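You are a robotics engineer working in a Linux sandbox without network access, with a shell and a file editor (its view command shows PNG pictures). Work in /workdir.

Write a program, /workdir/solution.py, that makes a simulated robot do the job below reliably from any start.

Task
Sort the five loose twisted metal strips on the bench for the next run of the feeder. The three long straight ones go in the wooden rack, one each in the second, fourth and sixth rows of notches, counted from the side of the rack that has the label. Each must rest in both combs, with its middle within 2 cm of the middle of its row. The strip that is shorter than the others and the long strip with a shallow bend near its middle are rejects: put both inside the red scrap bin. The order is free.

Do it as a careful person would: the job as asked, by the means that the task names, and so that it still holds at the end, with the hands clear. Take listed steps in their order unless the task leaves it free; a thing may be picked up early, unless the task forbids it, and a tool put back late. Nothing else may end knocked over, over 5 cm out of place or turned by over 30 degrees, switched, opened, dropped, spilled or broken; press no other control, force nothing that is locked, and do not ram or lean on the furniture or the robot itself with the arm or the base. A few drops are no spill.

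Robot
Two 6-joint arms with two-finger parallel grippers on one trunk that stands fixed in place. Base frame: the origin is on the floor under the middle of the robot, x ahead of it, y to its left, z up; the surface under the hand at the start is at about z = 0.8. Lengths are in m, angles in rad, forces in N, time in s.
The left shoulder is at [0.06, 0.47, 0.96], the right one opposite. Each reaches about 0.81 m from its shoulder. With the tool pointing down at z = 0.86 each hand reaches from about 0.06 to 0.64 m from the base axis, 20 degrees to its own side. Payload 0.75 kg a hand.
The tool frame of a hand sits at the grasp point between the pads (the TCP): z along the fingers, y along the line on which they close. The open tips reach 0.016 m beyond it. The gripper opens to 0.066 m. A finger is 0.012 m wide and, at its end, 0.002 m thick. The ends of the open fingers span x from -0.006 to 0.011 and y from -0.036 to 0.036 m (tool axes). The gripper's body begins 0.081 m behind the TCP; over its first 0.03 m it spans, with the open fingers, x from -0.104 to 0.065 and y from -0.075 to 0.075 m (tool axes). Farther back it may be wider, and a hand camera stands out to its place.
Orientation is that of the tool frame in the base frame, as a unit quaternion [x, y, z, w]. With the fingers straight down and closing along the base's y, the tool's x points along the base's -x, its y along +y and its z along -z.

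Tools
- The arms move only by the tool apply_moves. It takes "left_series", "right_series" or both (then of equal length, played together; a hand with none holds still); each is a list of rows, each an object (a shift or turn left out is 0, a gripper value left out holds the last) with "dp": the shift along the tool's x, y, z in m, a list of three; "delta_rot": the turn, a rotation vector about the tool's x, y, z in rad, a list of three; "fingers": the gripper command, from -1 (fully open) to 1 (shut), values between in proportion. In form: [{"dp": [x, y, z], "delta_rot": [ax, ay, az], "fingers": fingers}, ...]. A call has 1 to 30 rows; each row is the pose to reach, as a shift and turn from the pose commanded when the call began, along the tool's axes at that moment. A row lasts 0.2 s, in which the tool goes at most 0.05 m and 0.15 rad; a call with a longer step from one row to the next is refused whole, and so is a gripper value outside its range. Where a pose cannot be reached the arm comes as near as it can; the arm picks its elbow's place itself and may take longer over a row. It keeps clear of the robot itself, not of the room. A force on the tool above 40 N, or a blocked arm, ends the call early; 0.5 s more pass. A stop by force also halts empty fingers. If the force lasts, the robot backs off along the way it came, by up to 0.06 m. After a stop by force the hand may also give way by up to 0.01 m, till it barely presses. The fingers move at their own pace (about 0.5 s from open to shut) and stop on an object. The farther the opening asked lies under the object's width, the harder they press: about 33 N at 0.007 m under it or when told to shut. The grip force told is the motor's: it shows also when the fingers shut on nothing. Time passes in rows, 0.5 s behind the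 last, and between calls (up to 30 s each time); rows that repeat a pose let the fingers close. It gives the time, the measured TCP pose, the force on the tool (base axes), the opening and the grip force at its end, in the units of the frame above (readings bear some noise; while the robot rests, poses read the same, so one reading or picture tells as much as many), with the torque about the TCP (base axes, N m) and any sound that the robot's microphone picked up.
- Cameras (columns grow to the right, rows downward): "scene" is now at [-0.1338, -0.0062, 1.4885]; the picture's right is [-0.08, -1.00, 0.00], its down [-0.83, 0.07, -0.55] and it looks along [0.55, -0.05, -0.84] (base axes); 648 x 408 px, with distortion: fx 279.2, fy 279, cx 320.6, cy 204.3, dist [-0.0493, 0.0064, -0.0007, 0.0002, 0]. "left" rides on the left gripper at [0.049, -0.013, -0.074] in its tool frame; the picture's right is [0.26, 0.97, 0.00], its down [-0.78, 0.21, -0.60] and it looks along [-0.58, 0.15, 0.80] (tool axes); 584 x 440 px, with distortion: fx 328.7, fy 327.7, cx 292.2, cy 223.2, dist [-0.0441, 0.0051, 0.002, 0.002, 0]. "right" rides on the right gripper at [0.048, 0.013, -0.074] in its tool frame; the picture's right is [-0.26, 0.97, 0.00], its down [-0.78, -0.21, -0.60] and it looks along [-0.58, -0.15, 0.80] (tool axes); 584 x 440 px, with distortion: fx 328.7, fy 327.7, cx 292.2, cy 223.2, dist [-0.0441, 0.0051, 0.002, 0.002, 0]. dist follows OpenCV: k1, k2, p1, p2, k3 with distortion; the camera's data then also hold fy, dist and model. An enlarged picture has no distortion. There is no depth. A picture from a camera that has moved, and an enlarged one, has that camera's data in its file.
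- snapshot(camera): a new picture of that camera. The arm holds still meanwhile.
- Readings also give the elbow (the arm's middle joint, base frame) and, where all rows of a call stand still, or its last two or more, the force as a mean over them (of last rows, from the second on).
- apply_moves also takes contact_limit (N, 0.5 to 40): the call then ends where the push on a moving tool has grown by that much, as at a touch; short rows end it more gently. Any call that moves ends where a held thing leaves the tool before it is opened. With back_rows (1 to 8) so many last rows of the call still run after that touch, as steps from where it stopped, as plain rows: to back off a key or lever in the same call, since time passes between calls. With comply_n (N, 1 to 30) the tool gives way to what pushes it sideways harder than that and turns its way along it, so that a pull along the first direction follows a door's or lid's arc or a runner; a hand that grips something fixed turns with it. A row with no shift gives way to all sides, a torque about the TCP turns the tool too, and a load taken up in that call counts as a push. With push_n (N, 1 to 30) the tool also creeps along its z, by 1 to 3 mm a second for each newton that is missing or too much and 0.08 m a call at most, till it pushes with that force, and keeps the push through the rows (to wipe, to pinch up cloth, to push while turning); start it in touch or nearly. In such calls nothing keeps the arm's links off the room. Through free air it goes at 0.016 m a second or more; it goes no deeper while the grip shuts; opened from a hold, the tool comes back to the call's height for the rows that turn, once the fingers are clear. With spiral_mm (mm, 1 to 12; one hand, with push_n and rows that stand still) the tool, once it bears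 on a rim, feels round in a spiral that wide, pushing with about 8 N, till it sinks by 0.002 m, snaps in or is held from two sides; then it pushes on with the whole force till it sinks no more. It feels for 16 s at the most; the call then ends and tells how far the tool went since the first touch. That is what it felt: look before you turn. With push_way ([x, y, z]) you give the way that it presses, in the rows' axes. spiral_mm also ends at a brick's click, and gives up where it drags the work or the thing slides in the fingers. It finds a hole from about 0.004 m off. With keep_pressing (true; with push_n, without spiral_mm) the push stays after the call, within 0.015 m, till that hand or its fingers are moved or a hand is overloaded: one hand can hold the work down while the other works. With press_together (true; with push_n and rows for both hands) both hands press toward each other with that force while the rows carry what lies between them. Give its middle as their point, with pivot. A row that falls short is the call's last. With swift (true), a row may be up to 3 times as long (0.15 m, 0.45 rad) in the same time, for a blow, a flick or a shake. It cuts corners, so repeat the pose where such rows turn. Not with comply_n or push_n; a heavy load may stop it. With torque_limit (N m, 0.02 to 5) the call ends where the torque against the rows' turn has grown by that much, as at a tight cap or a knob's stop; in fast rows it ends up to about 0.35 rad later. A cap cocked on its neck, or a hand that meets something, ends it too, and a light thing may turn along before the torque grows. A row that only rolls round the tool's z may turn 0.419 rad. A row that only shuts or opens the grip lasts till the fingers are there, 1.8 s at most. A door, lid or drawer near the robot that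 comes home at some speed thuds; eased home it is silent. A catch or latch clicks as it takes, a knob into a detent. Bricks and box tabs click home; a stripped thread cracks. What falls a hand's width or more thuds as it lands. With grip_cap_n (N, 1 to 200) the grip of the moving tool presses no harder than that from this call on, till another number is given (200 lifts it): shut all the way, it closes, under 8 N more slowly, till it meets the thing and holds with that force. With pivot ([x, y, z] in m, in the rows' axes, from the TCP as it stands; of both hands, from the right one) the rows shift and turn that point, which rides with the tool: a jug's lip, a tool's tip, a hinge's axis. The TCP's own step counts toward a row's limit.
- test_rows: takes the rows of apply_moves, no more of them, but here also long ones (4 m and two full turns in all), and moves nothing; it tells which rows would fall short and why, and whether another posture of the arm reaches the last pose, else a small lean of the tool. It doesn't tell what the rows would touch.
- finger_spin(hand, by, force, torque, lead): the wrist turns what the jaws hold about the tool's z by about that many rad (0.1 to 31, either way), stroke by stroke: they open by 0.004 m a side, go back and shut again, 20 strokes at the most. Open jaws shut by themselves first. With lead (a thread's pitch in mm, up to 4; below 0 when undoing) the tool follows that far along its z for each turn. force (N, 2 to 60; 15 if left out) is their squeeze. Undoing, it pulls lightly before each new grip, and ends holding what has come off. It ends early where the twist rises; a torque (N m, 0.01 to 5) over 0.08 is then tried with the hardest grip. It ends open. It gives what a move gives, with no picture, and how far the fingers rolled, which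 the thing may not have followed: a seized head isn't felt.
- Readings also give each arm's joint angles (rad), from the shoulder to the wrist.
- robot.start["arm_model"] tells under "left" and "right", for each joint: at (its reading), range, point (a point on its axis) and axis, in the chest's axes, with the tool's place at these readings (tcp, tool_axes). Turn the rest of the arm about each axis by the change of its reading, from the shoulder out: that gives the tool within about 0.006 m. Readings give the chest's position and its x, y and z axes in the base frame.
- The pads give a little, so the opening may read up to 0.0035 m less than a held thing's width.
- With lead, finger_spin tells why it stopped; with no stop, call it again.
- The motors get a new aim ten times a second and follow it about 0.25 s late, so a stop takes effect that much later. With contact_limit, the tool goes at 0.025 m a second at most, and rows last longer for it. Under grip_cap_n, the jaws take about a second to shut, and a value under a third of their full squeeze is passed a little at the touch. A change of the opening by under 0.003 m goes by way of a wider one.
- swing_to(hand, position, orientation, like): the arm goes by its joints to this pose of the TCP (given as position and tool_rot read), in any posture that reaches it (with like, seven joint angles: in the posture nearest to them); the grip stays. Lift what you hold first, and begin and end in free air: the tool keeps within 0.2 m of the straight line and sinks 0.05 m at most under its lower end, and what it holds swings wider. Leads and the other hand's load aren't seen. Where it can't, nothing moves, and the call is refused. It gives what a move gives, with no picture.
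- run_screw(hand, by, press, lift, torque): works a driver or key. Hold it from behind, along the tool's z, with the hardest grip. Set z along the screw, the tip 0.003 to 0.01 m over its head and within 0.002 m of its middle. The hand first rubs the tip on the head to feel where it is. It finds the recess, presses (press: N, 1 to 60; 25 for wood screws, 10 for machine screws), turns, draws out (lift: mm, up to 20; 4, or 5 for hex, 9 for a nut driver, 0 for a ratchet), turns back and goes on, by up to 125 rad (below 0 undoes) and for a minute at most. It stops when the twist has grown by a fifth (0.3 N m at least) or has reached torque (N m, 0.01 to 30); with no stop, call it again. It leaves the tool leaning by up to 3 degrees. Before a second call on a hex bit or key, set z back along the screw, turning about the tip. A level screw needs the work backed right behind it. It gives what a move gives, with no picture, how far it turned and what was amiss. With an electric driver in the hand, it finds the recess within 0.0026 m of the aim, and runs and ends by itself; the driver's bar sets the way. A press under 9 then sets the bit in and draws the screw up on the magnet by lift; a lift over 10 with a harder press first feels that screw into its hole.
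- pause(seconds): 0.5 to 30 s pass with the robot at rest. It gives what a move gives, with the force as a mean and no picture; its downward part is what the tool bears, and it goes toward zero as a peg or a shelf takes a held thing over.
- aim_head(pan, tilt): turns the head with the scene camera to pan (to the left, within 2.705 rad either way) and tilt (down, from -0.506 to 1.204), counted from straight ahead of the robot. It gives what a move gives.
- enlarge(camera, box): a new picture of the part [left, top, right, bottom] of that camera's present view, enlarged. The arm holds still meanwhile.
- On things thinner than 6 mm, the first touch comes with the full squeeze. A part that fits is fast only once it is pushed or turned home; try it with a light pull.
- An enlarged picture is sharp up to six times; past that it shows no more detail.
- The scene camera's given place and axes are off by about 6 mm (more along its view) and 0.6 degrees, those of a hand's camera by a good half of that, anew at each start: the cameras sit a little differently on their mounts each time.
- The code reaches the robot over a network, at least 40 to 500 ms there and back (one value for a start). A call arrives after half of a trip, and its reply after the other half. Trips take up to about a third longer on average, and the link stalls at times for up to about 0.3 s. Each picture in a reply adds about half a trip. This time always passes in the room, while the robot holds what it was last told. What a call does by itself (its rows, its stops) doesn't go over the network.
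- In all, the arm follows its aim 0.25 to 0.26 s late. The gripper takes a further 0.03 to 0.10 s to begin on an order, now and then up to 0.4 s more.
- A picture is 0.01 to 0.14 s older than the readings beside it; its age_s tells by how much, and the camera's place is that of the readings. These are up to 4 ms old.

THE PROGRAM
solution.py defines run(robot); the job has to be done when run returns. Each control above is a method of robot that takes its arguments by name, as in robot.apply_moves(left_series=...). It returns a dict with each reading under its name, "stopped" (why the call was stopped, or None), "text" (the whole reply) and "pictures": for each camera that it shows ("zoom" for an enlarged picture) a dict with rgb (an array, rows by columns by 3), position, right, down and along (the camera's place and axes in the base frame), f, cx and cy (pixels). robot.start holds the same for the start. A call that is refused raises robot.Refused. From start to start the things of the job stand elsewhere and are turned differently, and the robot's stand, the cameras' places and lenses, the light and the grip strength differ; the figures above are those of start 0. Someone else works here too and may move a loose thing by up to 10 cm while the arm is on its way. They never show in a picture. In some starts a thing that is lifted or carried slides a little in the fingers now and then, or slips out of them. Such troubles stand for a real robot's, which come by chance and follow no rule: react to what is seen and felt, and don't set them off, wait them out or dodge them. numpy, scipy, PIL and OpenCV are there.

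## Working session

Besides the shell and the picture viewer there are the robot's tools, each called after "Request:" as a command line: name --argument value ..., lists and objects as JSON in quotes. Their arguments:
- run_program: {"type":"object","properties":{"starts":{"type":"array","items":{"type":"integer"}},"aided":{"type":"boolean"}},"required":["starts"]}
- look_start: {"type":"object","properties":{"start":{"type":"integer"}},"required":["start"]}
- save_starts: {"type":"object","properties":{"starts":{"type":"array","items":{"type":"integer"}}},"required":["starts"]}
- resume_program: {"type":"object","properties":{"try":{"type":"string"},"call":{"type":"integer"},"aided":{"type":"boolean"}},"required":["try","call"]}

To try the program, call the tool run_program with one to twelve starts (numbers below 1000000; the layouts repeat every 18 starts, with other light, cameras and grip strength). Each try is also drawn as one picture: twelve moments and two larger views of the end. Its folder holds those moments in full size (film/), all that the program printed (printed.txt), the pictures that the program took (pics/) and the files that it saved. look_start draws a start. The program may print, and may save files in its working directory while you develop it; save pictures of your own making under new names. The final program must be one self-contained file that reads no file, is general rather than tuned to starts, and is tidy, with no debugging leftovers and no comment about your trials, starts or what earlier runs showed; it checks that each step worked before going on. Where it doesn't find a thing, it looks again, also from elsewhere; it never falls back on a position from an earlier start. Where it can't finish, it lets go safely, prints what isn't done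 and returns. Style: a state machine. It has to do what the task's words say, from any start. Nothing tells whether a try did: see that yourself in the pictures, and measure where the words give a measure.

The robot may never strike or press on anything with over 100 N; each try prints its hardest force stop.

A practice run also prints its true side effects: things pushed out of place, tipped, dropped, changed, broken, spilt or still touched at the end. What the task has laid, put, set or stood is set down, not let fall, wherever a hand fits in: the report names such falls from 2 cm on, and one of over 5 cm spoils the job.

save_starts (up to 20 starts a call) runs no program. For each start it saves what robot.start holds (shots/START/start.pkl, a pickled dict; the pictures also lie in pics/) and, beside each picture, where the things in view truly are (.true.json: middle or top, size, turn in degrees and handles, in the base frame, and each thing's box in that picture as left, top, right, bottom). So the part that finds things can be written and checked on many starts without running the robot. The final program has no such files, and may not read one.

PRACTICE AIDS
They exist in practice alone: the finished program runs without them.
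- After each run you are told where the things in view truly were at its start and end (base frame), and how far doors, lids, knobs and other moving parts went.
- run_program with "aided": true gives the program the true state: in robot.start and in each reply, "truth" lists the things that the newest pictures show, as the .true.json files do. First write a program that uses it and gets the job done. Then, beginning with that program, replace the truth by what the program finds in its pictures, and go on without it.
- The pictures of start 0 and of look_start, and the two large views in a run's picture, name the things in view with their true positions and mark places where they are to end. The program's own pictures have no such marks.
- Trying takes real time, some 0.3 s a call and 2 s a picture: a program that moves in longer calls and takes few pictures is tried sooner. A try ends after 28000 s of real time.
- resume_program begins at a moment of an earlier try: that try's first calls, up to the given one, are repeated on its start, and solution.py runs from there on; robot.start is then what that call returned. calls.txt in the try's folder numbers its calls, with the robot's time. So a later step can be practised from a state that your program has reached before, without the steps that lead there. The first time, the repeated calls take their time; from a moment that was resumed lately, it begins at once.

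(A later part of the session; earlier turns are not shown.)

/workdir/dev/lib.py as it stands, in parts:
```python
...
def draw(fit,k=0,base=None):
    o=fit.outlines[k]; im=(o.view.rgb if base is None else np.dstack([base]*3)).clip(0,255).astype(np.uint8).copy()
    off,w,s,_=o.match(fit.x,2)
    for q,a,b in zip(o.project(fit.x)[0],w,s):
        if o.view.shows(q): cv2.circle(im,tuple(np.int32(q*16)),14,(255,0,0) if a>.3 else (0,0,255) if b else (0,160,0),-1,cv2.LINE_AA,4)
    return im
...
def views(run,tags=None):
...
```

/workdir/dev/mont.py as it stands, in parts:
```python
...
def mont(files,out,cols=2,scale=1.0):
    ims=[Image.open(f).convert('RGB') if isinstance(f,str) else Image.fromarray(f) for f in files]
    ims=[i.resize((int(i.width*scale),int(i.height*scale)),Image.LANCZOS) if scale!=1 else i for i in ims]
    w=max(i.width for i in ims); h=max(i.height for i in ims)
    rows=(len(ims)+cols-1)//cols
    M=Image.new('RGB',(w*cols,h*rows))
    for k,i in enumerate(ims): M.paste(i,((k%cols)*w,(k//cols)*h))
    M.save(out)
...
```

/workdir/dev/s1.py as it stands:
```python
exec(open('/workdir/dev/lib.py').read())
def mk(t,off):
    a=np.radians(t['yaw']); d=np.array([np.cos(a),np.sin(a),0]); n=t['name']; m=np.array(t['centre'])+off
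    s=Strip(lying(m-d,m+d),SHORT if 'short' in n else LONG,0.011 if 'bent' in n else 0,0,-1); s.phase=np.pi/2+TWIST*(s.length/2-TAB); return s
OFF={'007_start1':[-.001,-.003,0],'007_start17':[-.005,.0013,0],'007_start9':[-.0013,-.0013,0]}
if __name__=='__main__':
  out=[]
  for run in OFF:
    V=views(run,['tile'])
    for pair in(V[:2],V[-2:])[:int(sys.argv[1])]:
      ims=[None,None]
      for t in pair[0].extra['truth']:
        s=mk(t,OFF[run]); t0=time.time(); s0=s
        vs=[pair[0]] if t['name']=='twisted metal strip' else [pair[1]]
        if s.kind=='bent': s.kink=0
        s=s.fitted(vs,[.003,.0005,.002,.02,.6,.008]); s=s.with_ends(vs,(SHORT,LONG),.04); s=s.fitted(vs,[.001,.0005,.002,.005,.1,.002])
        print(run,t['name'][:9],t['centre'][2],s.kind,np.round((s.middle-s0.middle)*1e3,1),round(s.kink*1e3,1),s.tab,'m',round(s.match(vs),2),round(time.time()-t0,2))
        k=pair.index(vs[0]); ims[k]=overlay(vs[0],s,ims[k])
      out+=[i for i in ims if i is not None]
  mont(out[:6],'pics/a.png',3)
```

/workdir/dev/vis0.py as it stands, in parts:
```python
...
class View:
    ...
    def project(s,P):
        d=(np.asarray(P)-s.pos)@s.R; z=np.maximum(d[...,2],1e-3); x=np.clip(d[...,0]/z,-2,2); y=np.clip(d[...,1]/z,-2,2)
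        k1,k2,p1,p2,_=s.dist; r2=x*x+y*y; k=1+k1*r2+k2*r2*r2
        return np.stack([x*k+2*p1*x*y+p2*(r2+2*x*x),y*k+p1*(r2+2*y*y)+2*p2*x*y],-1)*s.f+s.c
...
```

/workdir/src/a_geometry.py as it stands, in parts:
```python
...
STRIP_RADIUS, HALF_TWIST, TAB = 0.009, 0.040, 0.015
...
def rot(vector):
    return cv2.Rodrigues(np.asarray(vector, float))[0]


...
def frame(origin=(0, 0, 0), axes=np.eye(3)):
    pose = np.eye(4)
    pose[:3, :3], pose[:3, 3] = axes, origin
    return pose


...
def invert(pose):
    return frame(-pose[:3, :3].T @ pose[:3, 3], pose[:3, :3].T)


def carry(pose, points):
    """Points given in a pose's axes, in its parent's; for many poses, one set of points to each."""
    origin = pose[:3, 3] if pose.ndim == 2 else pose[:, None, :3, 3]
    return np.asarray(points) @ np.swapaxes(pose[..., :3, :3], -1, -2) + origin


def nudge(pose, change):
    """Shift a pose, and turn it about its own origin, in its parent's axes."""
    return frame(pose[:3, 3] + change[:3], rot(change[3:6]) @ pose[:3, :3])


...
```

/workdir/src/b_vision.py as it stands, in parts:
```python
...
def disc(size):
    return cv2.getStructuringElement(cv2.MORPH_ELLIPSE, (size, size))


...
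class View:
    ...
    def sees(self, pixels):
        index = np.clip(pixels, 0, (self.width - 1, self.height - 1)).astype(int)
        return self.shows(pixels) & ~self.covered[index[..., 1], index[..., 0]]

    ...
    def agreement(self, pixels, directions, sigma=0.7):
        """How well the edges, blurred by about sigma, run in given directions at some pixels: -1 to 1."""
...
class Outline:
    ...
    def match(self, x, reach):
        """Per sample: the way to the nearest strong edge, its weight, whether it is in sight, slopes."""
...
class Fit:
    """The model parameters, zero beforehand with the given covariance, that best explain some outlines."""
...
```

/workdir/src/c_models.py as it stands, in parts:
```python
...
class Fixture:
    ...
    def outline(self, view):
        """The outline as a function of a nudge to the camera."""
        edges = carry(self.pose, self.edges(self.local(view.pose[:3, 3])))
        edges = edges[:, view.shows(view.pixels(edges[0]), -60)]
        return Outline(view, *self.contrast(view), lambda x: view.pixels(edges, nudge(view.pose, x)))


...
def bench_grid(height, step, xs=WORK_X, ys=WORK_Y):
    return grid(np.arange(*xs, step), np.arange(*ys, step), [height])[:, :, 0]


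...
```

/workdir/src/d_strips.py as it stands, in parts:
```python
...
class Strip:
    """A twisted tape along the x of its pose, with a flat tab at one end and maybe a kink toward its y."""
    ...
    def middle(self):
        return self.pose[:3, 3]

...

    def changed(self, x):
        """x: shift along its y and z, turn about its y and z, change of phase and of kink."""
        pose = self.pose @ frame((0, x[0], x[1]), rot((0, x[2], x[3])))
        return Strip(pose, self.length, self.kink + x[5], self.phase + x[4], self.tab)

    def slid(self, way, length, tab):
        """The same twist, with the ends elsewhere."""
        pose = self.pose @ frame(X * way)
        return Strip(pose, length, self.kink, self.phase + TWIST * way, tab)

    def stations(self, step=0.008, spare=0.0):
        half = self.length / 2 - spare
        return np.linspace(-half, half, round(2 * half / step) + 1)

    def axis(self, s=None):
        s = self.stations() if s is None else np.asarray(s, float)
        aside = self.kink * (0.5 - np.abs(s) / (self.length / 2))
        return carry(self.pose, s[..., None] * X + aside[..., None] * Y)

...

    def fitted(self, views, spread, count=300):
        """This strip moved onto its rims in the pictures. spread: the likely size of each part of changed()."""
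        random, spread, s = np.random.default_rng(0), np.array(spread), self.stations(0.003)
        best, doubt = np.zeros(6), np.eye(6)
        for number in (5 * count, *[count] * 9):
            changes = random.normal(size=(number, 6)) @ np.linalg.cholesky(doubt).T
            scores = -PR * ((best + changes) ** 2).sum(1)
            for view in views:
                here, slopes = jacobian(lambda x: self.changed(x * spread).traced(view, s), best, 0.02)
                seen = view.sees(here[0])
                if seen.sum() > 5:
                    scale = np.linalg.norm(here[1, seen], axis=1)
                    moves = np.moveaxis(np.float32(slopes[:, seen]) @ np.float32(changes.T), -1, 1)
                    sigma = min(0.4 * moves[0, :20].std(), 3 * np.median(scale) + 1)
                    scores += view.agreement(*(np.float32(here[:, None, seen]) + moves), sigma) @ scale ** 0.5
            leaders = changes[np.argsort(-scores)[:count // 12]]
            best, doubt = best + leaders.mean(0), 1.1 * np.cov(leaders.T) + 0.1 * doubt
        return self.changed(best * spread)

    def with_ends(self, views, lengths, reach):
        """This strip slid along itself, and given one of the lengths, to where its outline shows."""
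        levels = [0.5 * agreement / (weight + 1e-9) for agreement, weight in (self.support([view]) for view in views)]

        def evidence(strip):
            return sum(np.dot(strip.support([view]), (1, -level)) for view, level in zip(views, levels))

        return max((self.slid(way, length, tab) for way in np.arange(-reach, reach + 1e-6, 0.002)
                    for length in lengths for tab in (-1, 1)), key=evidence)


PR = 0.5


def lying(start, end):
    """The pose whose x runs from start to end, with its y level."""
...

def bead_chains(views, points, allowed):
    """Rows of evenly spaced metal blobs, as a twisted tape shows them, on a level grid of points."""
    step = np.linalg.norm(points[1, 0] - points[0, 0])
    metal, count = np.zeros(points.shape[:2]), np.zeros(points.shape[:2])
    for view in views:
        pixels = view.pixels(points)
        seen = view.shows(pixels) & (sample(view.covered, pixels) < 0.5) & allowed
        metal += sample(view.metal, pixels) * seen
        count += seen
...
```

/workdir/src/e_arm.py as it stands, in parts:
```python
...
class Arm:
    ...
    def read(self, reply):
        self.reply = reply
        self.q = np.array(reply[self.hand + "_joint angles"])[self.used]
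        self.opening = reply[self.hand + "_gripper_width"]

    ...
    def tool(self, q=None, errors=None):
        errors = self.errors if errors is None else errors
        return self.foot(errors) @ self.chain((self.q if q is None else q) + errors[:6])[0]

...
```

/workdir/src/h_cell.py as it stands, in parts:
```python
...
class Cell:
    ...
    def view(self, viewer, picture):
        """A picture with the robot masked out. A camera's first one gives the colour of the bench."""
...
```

View /workdir/pics/a.png

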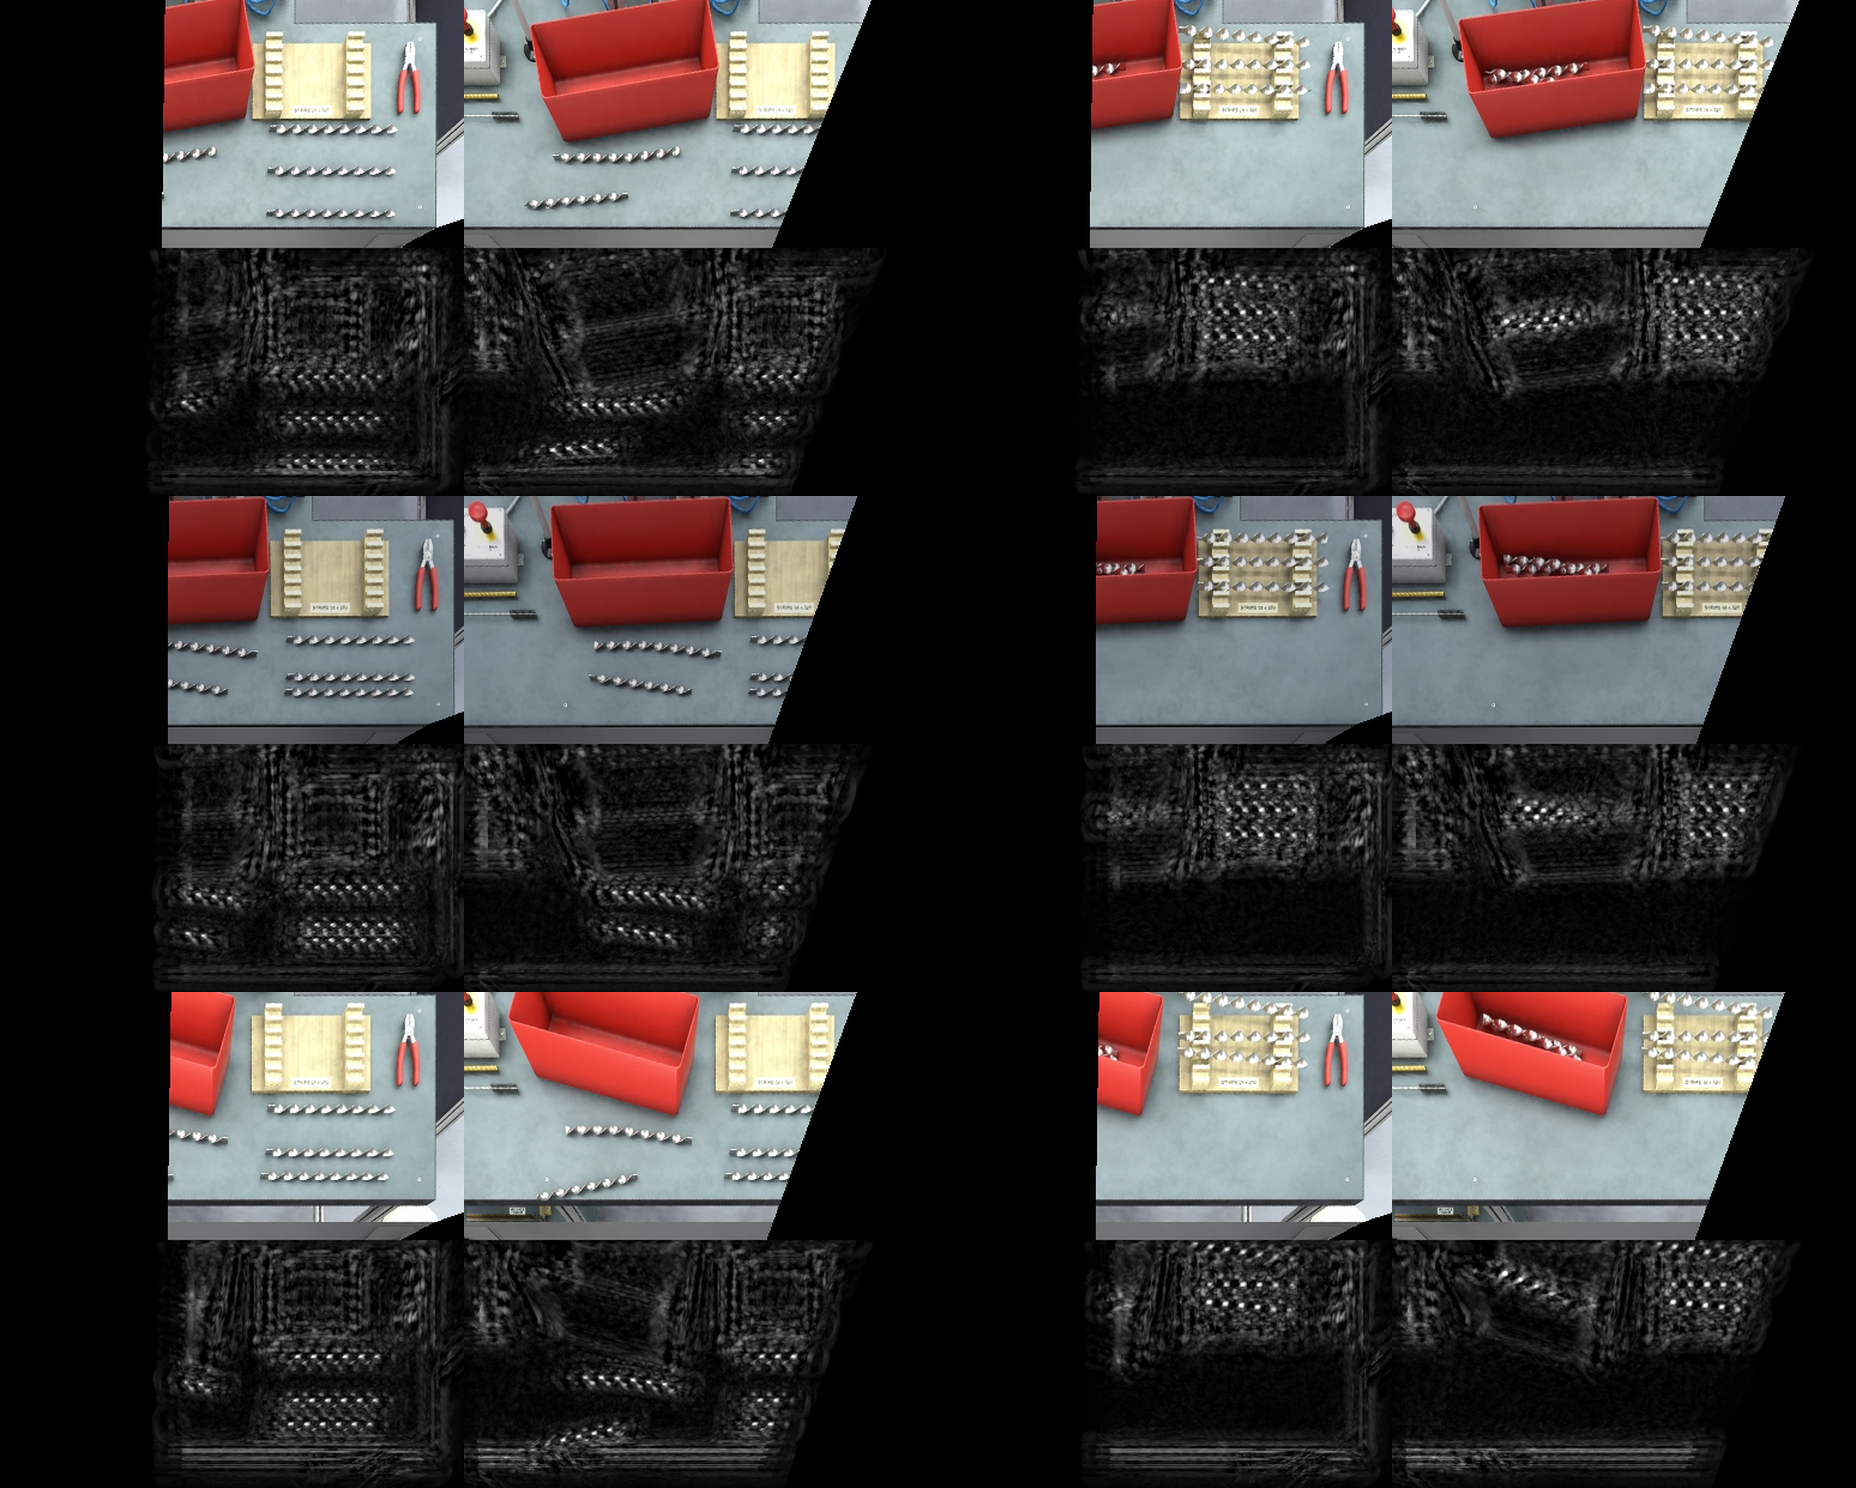

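```bash
cd /workdir && export OMP_NUM_THREADS=1 && python - <<'E'
s=open('src/d_strips.py').read()
s=s.replace('''    def changed(self, x):
        """x: shift along its y and z, turn about its y and z, change of phase and of kink."""
        pose = self.pose @ frame((0, x[0], x[1]), rot((0, x[2], x[3])))
''','''    def changed(self, x, pivot=0.0):
        """x: shift along its y and z, turn about its y and z at the station pivot, change of phase and of kink."""
        pose = self.pose @ frame((pivot, x[0], x[1]), rot((0, x[2], x[3]))) @ frame(-X * pivot)
''')
s=s.replace('def fitted(self, views, spread, count=300):','def fitted(self, views, spread, pivot=0.0, count=300):')
s=s.replace('self.changed(x * spread).traced','self.changed(x * spread, pivot).traced').replace('return self.changed(best * spread)','return self.changed(best * spread, pivot)')
s=s.replace('-PR * ','-0.5 * ').replace('PR = 0.5\n\n\n','')
s=s.replace('''        return max((self.slid(way, length, tab) for way in np.arange(-reach, reach + 1e-6, 0.002)
                    for length in lengths for tab in (-1, 1)), key=evidence)
''','''        best = self
        for ways in (np.arange(-reach, reach + 1e-6, 0.01), np.arange(-0.016, 0.017, 0.002)):
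            best = max((best.slid(way, length, tab) for way in ways for length in lengths for tab in (-1, 1)),
                       key=evidence)
        return best
''')
i=s.index('def bead_chains')
s=s[:i]+'''def turn_maps(view, points, yaws):
    """For each yaw and each point: how well one turn of tape, flat at that point, fits the picture."""
    pixels = view.pixels(points)
    seen = view.sees(pixels)
    slopes = np.float32([view.pixels(points[seen] + 0.001 * axis) - pixels[seen] for axis in (X, Y, Z)]) * 1000
    sigma = 0.0015 * np.median(np.linalg.norm(slopes[:2], axis=2))
    s, maps = np.linspace(-0.45, 0.45, 10) * HALF_TWIST, np.zeros((len(yaws), *seen.shape))
    for layer, yaw in zip(maps, yaws):
        rims, ahead = (np.float32(Strip(frame(axes=rot(Z * yaw))).rims(s + way)).reshape(-1, 3) for way in (0, 0.001))
        at, directions = np.float32(pixels[seen]) + np.tensordot(rims, slopes, 1), np.tensordot(ahead - rims, slopes, 1)
        parts = zip(np.array_split(at, 4, axis=1), np.array_split(directions, 4, axis=1))
        layer[seen] = np.concatenate([view.agreement(*part, sigma).mean(0) for part in parts])
    return maps


def sightings(view, height, step=0.003):
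    """Level strips at a height, wherever a picture shows five turns of tape in a row; the likeliest first."""
    points = bench_grid(height, step)
    maps = turn_maps(view, points, np.arange(12) * np.pi / 12)
    best = maps.max(0)
    peaks = np.argwhere((best >= cv2.dilate(best, disc(3))) & (best > 0.2))
    yaws = np.arange(0, np.pi, 0.02)
    row = np.multiply.outer(np.arange(-5, 6) * HALF_TWIST / 2 / step, [np.cos(yaws), np.sin(yaws)])
    rows, columns = np.moveaxis(peaks[:, None, :, None] + row, 2, 0)
    layers = np.broadcast_to(np.rint(yaws * 12 / np.pi) % 12, rows.shape)
    fits = map_coordinates(maps, [layers, rows, columns], order=1)
    scores = np.sort(fits[:, 1::2], axis=1)[:, :-1].mean(1) - np.maximum(fits[:, ::2].mean(1), 0)
    found = [(score.max(), Strip(frame(points[tuple(peak)], rot(Z * yaws[score.argmax()]))))
             for peak, score in zip(peaks, scores)]
    return sorted(found, key=lambda pair: -pair[0])
'''
open('src/d_strips.py','w').write(s)
E
cat > dev/d1.py <<'E'
exec(open('/workdir/dev/s1.py').read().split('if __name__')[0])
for run in list(OFF):
    V=views(run,['tile'])
    for v in V[:2]+V[-2:]+views(run,['inspect','hover'])[::3]:
        t0=time.time(); F=sightings(v,.815); dt=time.time()-t0
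        T=[mk(t,OFF[run]) for t in v.extra['truth']]; best={}
        for sc,s in F:
            if sc<.05: break
            eye=v.pose[:3,3]; key='x'
            for k,t in enumerate(T):
                p=eye+(s.middle-eye)*(t.middle[2]-eye[2])/(s.middle[2]-eye[2]); d=np.linalg.norm(t.axis(t.stations(.002))-p,axis=1).min()
                lim=.012 if t.kind=='bent' else .004
                if d<lim and abs(t.pose[:3,0]@s.pose[:3,0])>.99: key=k; break
                if d<.02: key='g'
            best.setdefault(key,round(sc,2))
        print(run,v.tag,round(dt,1),{k:float(a) for k,a in best.items()})
E
python dev/d1.py
```

```text
007_start1 tile 3.6 {2: 0.36, 1: 0.33, 0: 0.3, 'g': 0.24, 4: 0.2, 'x': 0.14}
007_start1 tile 4.6 {3: 0.38, 4: 0.35, 0: 0.32, 'g': 0.28, 1: 0.27, 2: 0.2, 'x': 0.2}
007_start1 tile 3.2 {2: 0.37, 1: 0.34, 0: 0.32, 'g': 0.23, 'x': 0.2, 3: 0.13}
007_start1 tile 3.4 {2: 0.4, 1: 0.36, 0: 0.34, 3: 0.3, 4: 0.29, 'g': 0.26, 'x': 0.24}
007_start1 hover 0.5 {0: 0.18, 'x': 0.1, 'g': 0.08}
007_start1 inspect 1.2 {1: 0.25, 'g': 0.2, 0: 0.19, 'x': 0.16}
007_start1 hover 0.5 {2: 0.28, 'x': 0.08, 'g': 0.08}
007_start1 hover 1.0 {'g': 0.21, 4: 0.19, 'x': 0.07}
007_start17 tile 2.1 {2: 0.35, 1: 0.34, 0: 0.34, 4: 0.32, 'g': 0.25, 3: 0.24, 'x': 0.18}
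007_start17 tile 2.8 {3: 0.36, 4: 0.32, 'g': 0.3, 0: 0.18, 'x': 0.14, 2: 0.09, 1: 0.08}
007_start17 tile 1.7 {2: 0.39, 1: 0.35, 0: 0.31, 'g': 0.23, 'x': 0.17, 4: 0.12}
007_start17 tile 2.0 {'g': 0.37, 2: 0.36, 1: 0.33, 4: 0.29, 0: 0.26, 3: 0.21, 'x': 0.19}
007_start17 hover 0.6 {0: 0.25, 'x': 0.11, 3: 0.07, 'g': 0.05}
007_start17 inspect 1.6 {1: 0.29, 0: 0.23, 'g': 0.2, 'x': 0.16}
007_start17 hover 1.0 {2: 0.2, 'g': 0.1, 'x': 0.07}
007_start17 inspect 1.2 {'g': 0.19, 'x': 0.18, 4: 0.16}
007_start9 tile 2.1 {2: 0.38, 1: 0.38, 0: 0.37, 'g': 0.2, 4: 0.19, 'x': 0.15}
007_start9 tile 1.8 {3: 0.4, 'g': 0.36, 0: 0.32, 4: 0.31, 1: 0.29, 2: 0.28, 'x': 0.18}
007_start9 tile 1.7 {2: 0.41, 1: 0.36, 0: 0.32, 'g': 0.3, 'x': 0.16, 4: 0.08}
007_start9 tile 3.5 {2: 0.4, 1: 0.34, 0: 0.34, 'g': 0.31, 3: 0.29, 4: 0.27, 'x': 0.17}
007_start9 hover 0.6 {0: 0.3, 'x': 0.11, 1: 0.06}
007_start9 inspect 1.0 {1: 0.27, 0: 0.15, 'g': 0.15, 'x': 0.11}
007_start9 hover 2.0 {'g': 0.19, 3: 0.17, 2: 0.17, 4: 0.16, 'x': 0.16, 1: 0.07}
007_start9 inspect 2.7 {'x': 0.16, 4: 0.12, 'g': 0.12, 0: 0.12, 3: 0.07}
```

```bash
cd /workdir && export OMP_NUM_THREADS=1 && cat > dev/d2.py <<'E'
exec(open('/workdir/dev/s1.py').read().split('if __name__')[0])
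out=[]
for run in list(OFF):
    for v in views(run,['over','over_scene','inspect','tile']):
        fx=[v.rack,v.bin] if v.tag=='tile' else [v.rack if v.tool[1,3]<-.12 else v.bin]
        for f in fx:
            o=f.outline(v); t0=time.time()
            if o.project(np.zeros(6)).shape[1]<30: print(run,v.tag,'few'); continue
            fit=Fit([o],np.diag(np.r_[[.002]*3,[.004]*3]**2),guesses=1000)
            p=np.array([v.tool[:3,3]*[1,1,0]+[0,0,.83]]) if v.tool is not None else f.pose[None,:3,3]
            d=carry(v.pose@invert(nudge(v.pose,fit.x)),p)-p
            _,w,s,_=o.match(fit.x,2); sh=np.linalg.norm(o.project(fit.x)[0]-o.project(0*fit.x)[0],axis=1)[s]*np.linalg.norm(v.pose[:3,3]-f.pose[:3,3])/v.focal[0]
            print(run[9:],v.tag,type(f).__name__,fit.in_sight,f'{fit.share:.2f}',np.round(d[0]*1e3,1),f'{np.percentile(sh,90)*1e3:.1f}' if len(sh) else '',end=' ;  ' if v.tag!='inspect' else '\n')
            if v.tag=='over': out.append(draw(fit))
mont(out[:12],'pics/a.png',4,.8)
E
python dev/d2.py
```

```text
1 tile Rack 476 0.69 [ 0.3 -0.  -0.5] 0.3 ;  1 tile Bin 79 0.93 [-0.8 -0.2  0.6] 0.4 ;  1 tile Rack 456 0.67 [ 0.5 -0.  -0.3] 0.4 ;  1 tile Bin 174 0.93 [-0.6 -0.3  0.7] 0.4 ;  1 over Rack 10 0.96 [ 0. -0.  0.] 0.1 ;  1 over_scene Rack 389 0.77 [ 0.5 -0.4 -1.1] 0.5 ;  1 inspect Rack 118 0.61 [ 0.1 -0.2  0.9] 0.7
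1 tile Rack 464 0.65 [ 0.3  0.2 -0.3] 0.4 ;  1 tile Bin 79 0.94 [-0.9 -0.2  0.6] 0.5 ;  1 tile Rack 442 0.64 [ 0.5  0.3 -0.1] 0.6 ;  1 tile Bin 174 0.93 [-0.6 -0.3  0.6] 0.4 ;  1 over Rack 42 0.72 [ 0.1 -0.4  0.9] 0.9 ;  1 over_scene Rack 403 0.71 [ 0.5 -0.3 -0.9] 0.4 ;  1 inspect Rack 280 0.69 [0.4 0.4 0.4] 1.1
1 tile Rack 460 0.67 [ 0.6  0.6 -0.1] 0.9 ;  1 tile Bin 79 0.93 [-0.8 -0.2  0.5] 0.4 ;  1 tile Rack 439 0.66 [0.8 0.7 0.1] 1.1 ;  1 tile Bin 174 0.93 [-0.6 -0.3  0.6] 0.4 ;  1 over Bin 43 0.15 [ 0.3 -0.1  0.2] 0.7 ;  1 over_scene Bin 132 0.95 [-0.4 -0.5 -0.6] 1.0 ;  1 inspect Bin 56 0.97 [-0.2  0.  -0.3] 0.6
1 tile Rack 460 0.67 [ 0.6  0.6 -0.1] 0.9 ;  1 tile Bin 79 0.93 [-0.8 -0.2  0.5] 0.4 ;  1 tile Rack 439 0.66 [0.8 0.7 0.1] 1.1 ;  1 tile Bin 174 0.93 [-0.6 -0.3  0.6] 0.4 ;  1 tile Rack 461 0.67 [ 0.6  0.6 -0.2] 0.9 ;  1 tile Bin 79 0.94 [-0.8 -0.2  0.5] 0.4 ;  1 tile Rack 439 0.66 [0.8 0.7 0.1] 1.1 ;  1 tile Bin 174 0.93 [-0.6 -0.3  0.7] 0.4 ;  1 over Rack 55 0.74 [1.  0.6 0.4] 1.9 ;  1 over_scene Rack 348 0.75 [ 0.8  0.1 -0.7] 0.6 ;  1 inspect Rack 333 0.65 [0.3 0.6 0.2] 1.0
1 tile Rack 452 0.70 [ 0.5  0.7 -0.1] 1.0 ;  1 tile Bin 84 0.91 [-1.   0.   0.6] 0.4 ;  1 tile Rack 437 0.69 [0.7 0.6 0.1] 1.1 ;  1 tile Bin 178 0.92 [-0.4 -0.2  0.5] 0.3 ;  1 over Bin 15 0.71 [0.2 0.  0.1] 0.5 ;  1 over_scene Bin 165 0.90 [-0.4 -0.4 -0.9] 1.2 ;  1 inspect Bin 69 0.86 [6.1 2.2 3.2] 12.7
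1 tile Rack 453 0.70 [ 0.5  0.6 -0.2] 0.9 ;  1 tile Bin 84 0.79 [2.7 1.2 1.4] 3.2 ;  1 tile Rack 440 0.69 [0.7 0.6 0.1] 1.1 ;  1 tile Bin 181 0.85 [4.5 1.  1.1] 7.9 ;  17 tile Rack 490 0.92 [ 0.6 -0.1 -0.5] 0.3 ;  17 tile Bin 83 0.93 [-0.1  0.2  0.3] 0.4 ;  17 tile Rack 323 0.91 [ 0.3 -0.2 -0.2] 0.2 ;  17 tile Bin 183 0.93 [-0.1 -0.   0. ] 0.1 ;  17 over Rack 10 0.99 [-0.7 -0.  -0.4] 0.9 ;  17 over_scene Rack 473 0.86 [ 0.3 -0.5 -1. ] 0.6 ;  17 inspect Rack 177 0.83 [ 0.1 -1.4  0.6] 2.2
17 tile Rack 478 0.86 [ 0.7 -0.1 -0.5] 0.4 ;  17 tile Bin 90 0.93 [-0.3  0.3  0.4] 0.4 ;  17 tile Rack 312 0.83 [ 0.4 -0.1 -0.1] 0.3 ;  17 tile Bin 183 0.93 [-0.1 -0.   0.1] 0.1 ;  17 over Rack 46 0.68 [ 0.3 -0.8  1.1] 1.2 ;  17 over_scene Rack 427 0.79 [ 0.5 -0.5 -1. ] 0.5 ;  17 inspect Rack 291 0.81 [ 0.2 -0.4 -0. ] 0.7
17 tile Rack 480 0.84 [ 0.7 -0.  -0.5] 0.4 ;  17 tile Bin 88 0.93 [-0.3  0.2  0.3] 0.3 ;  17 tile Rack 312 0.83 [ 0.4 -0.1 -0.1] 0.2 ;  17 tile Bin 183 0.93 [-0.1 -0.   0. ] 0.1 ;  17 over Bin 14 0.09 [-0.1  0.1 -0.1] 0.3 ;  17 over_scene Bin 160 0.96 [-0.6 -0.4 -0.3] 0.8 ;  17 inspect Bin 53 0.94 [0.4 0.1 0.3] 0.9
17 tile Rack 480 0.84 [ 0.7 -0.  -0.5] 0.4 ;  17 tile Bin 89 0.93 [-0.3  0.2  0.4] 0.4 ;  17 tile Rack 312 0.83 [ 0.4 -0.1 -0.2] 0.2 ;  17 tile Bin 182 0.93 [-0.1 -0.1  0.1] 0.1 ;  17 over Rack 56 0.72 [0.4 0.5 0.5] 1.1 ;  17 over_scene Rack 371 0.77 [ 0.5 -0.4 -1. ] 0.4 ;  17 inspect Rack 380 0.81 [-0.1  0.1  0.3] 0.3
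17 tile Rack 477 0.82 [ 0.5  0.1 -0.4] 0.4 ;  17 tile Bin 89 0.93 [-0.3  0.2  0.3] 0.4 ;  17 tile Rack 311 0.81 [ 0.3  0.  -0.1] 0.2 ;  17 tile Bin 183 0.93 [-0.1 -0.   0.1] 0.1 ;  17 over Bin 10 0.88 [ 0.7 -0.1  0.5] 1.9 ;  17 over_scene Bin 165 0.91 [-0.5 -0.3 -0.2] 0.7 ;  17 inspect Bin 38 0.91 [-0.3  0.3 -0.6] 1.3
17 tile Rack 476 0.82 [ 0.5  0.1 -0.3] 0.4 ;  17 tile Bin 96 0.93 [-0.3  0.2  0.4] 0.4 ;  17 tile Rack 312 0.81 [ 0.3  0.  -0.1] 0.2 ;  17 tile Bin 183 0.93 [-0.1 -0.1  0.1] 0.1 ;  9 tile Rack 503 0.72 [ 0.4 -0.3 -0.6] 0.2 ;  9 tile Bin 77 0.95 [-0.9  0.   1.2] 0.3 ;  9 tile Rack 477 0.70 [ 0.4 -0.2 -0.4] 0.1 ;  9 tile Bin 194 0.92 [-0.4 -0.2  0.4] 0.3 ;  9 over Rack 12 0.98 [0.3 0.  0.2] 0.5 ;  9 over_scene Rack 438 0.75 [ 0.3 -0.7 -1. ] 0.8 ;  9 inspect Rack 195 0.76 [ 2.  -0.4  0.5] 3.6
9 tile Rack 494 0.72 [ 2.1  0.  -0.4] 1.7 ;  9 tile Bin 77 0.95 [-0.9  0.   1.1] 0.3 ;  9 tile Rack 464 0.68 [ 2.1  0.2 -0.3] 1.8 ;  9 tile Bin 194 0.92 [-0.3 -0.2  0.4] 0.3 ;  9 over Rack 39 0.78 [1.7 0.3 0.1] 1.5 ;  9 over_scene Rack 399 0.71 [ 2.3 -0.4 -1.2] 1.3 ;  9 inspect Rack 308 0.79 [-1.2  0.6  0.6] 2.0
9 tile Rack 492 0.70 [-0.8  0.2 -0.4] 1.4 ;  9 tile Bin 77 0.95 [-0.9  0.   1.2] 0.3 ;  9 tile Rack 464 0.68 [-0.8  0.4 -0.2] 1.2 ;  9 tile Bin 194 0.92 [-0.3 -0.1  0.4] 0.3 ;  9 over Rack 86 0.79 [-0.9 -0.2  0.6] 1.8 ;  9 over_scene Rack 367 0.70 [-0.9 -0.1 -1.1] 2.0 ;  9 inspect Rack 424 0.76 [-0.4  1.4  0.3] 2.0
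9 tile Rack 488 0.73 [ 0.4  0.6 -0.2] 1.1 ;  9 tile Bin 77 0.95 [-0.8  0.   1.2] 0.3 ;  9 tile Rack 464 0.70 [ 0.5  0.8 -0.2] 1.2 ;  9 tile Bin 194 0.91 [-0.3 -0.1  0.4] 0.3 ;  9 over Bin 39 0.15 [-1.2  0.3 -1. ] 3.4 ;  9 over_scene Bin 164 0.88 [-0.2 -0.7 -0.8] 1.3 ;  9 inspect Bin 36 0.92 [-1.1  0.5 -1.8] 4.3
9 tile Rack 489 0.73 [ 0.4  0.6 -0.2] 1.1 ;  9 tile Bin 77 0.95 [-1.2  0.1  0.9] 0.5 ;  9 tile Rack 464 0.70 [ 0.5  0.8 -0.2] 1.2 ;  9 tile Bin 194 0.92 [-1.  -0.   0.4] 1.0 ;  9 over Bin 11 0.92 [-0.3  0.1 -0.3] 1.0 ;  9 over_scene Bin 177 0.90 [-1.  -0.5 -0.6] 1.8 ;  9 inspect Bin 39 0.92 [ 1.6  0.5 -0.6] 3.0
9 tile Rack 489 0.73 [ 0.4  0.6 -0.2] 1.1 ;  9 tile Bin 77 0.94 [-0.3 -0.1  1.6] 0.9 ;  9 tile Rack 464 0.70 [ 0.5  0.8 -0.2] 1.2 ;  9 tile Bin 194 0.91 [ 0.9 -0.4  0.5] 1.6 ;  
```

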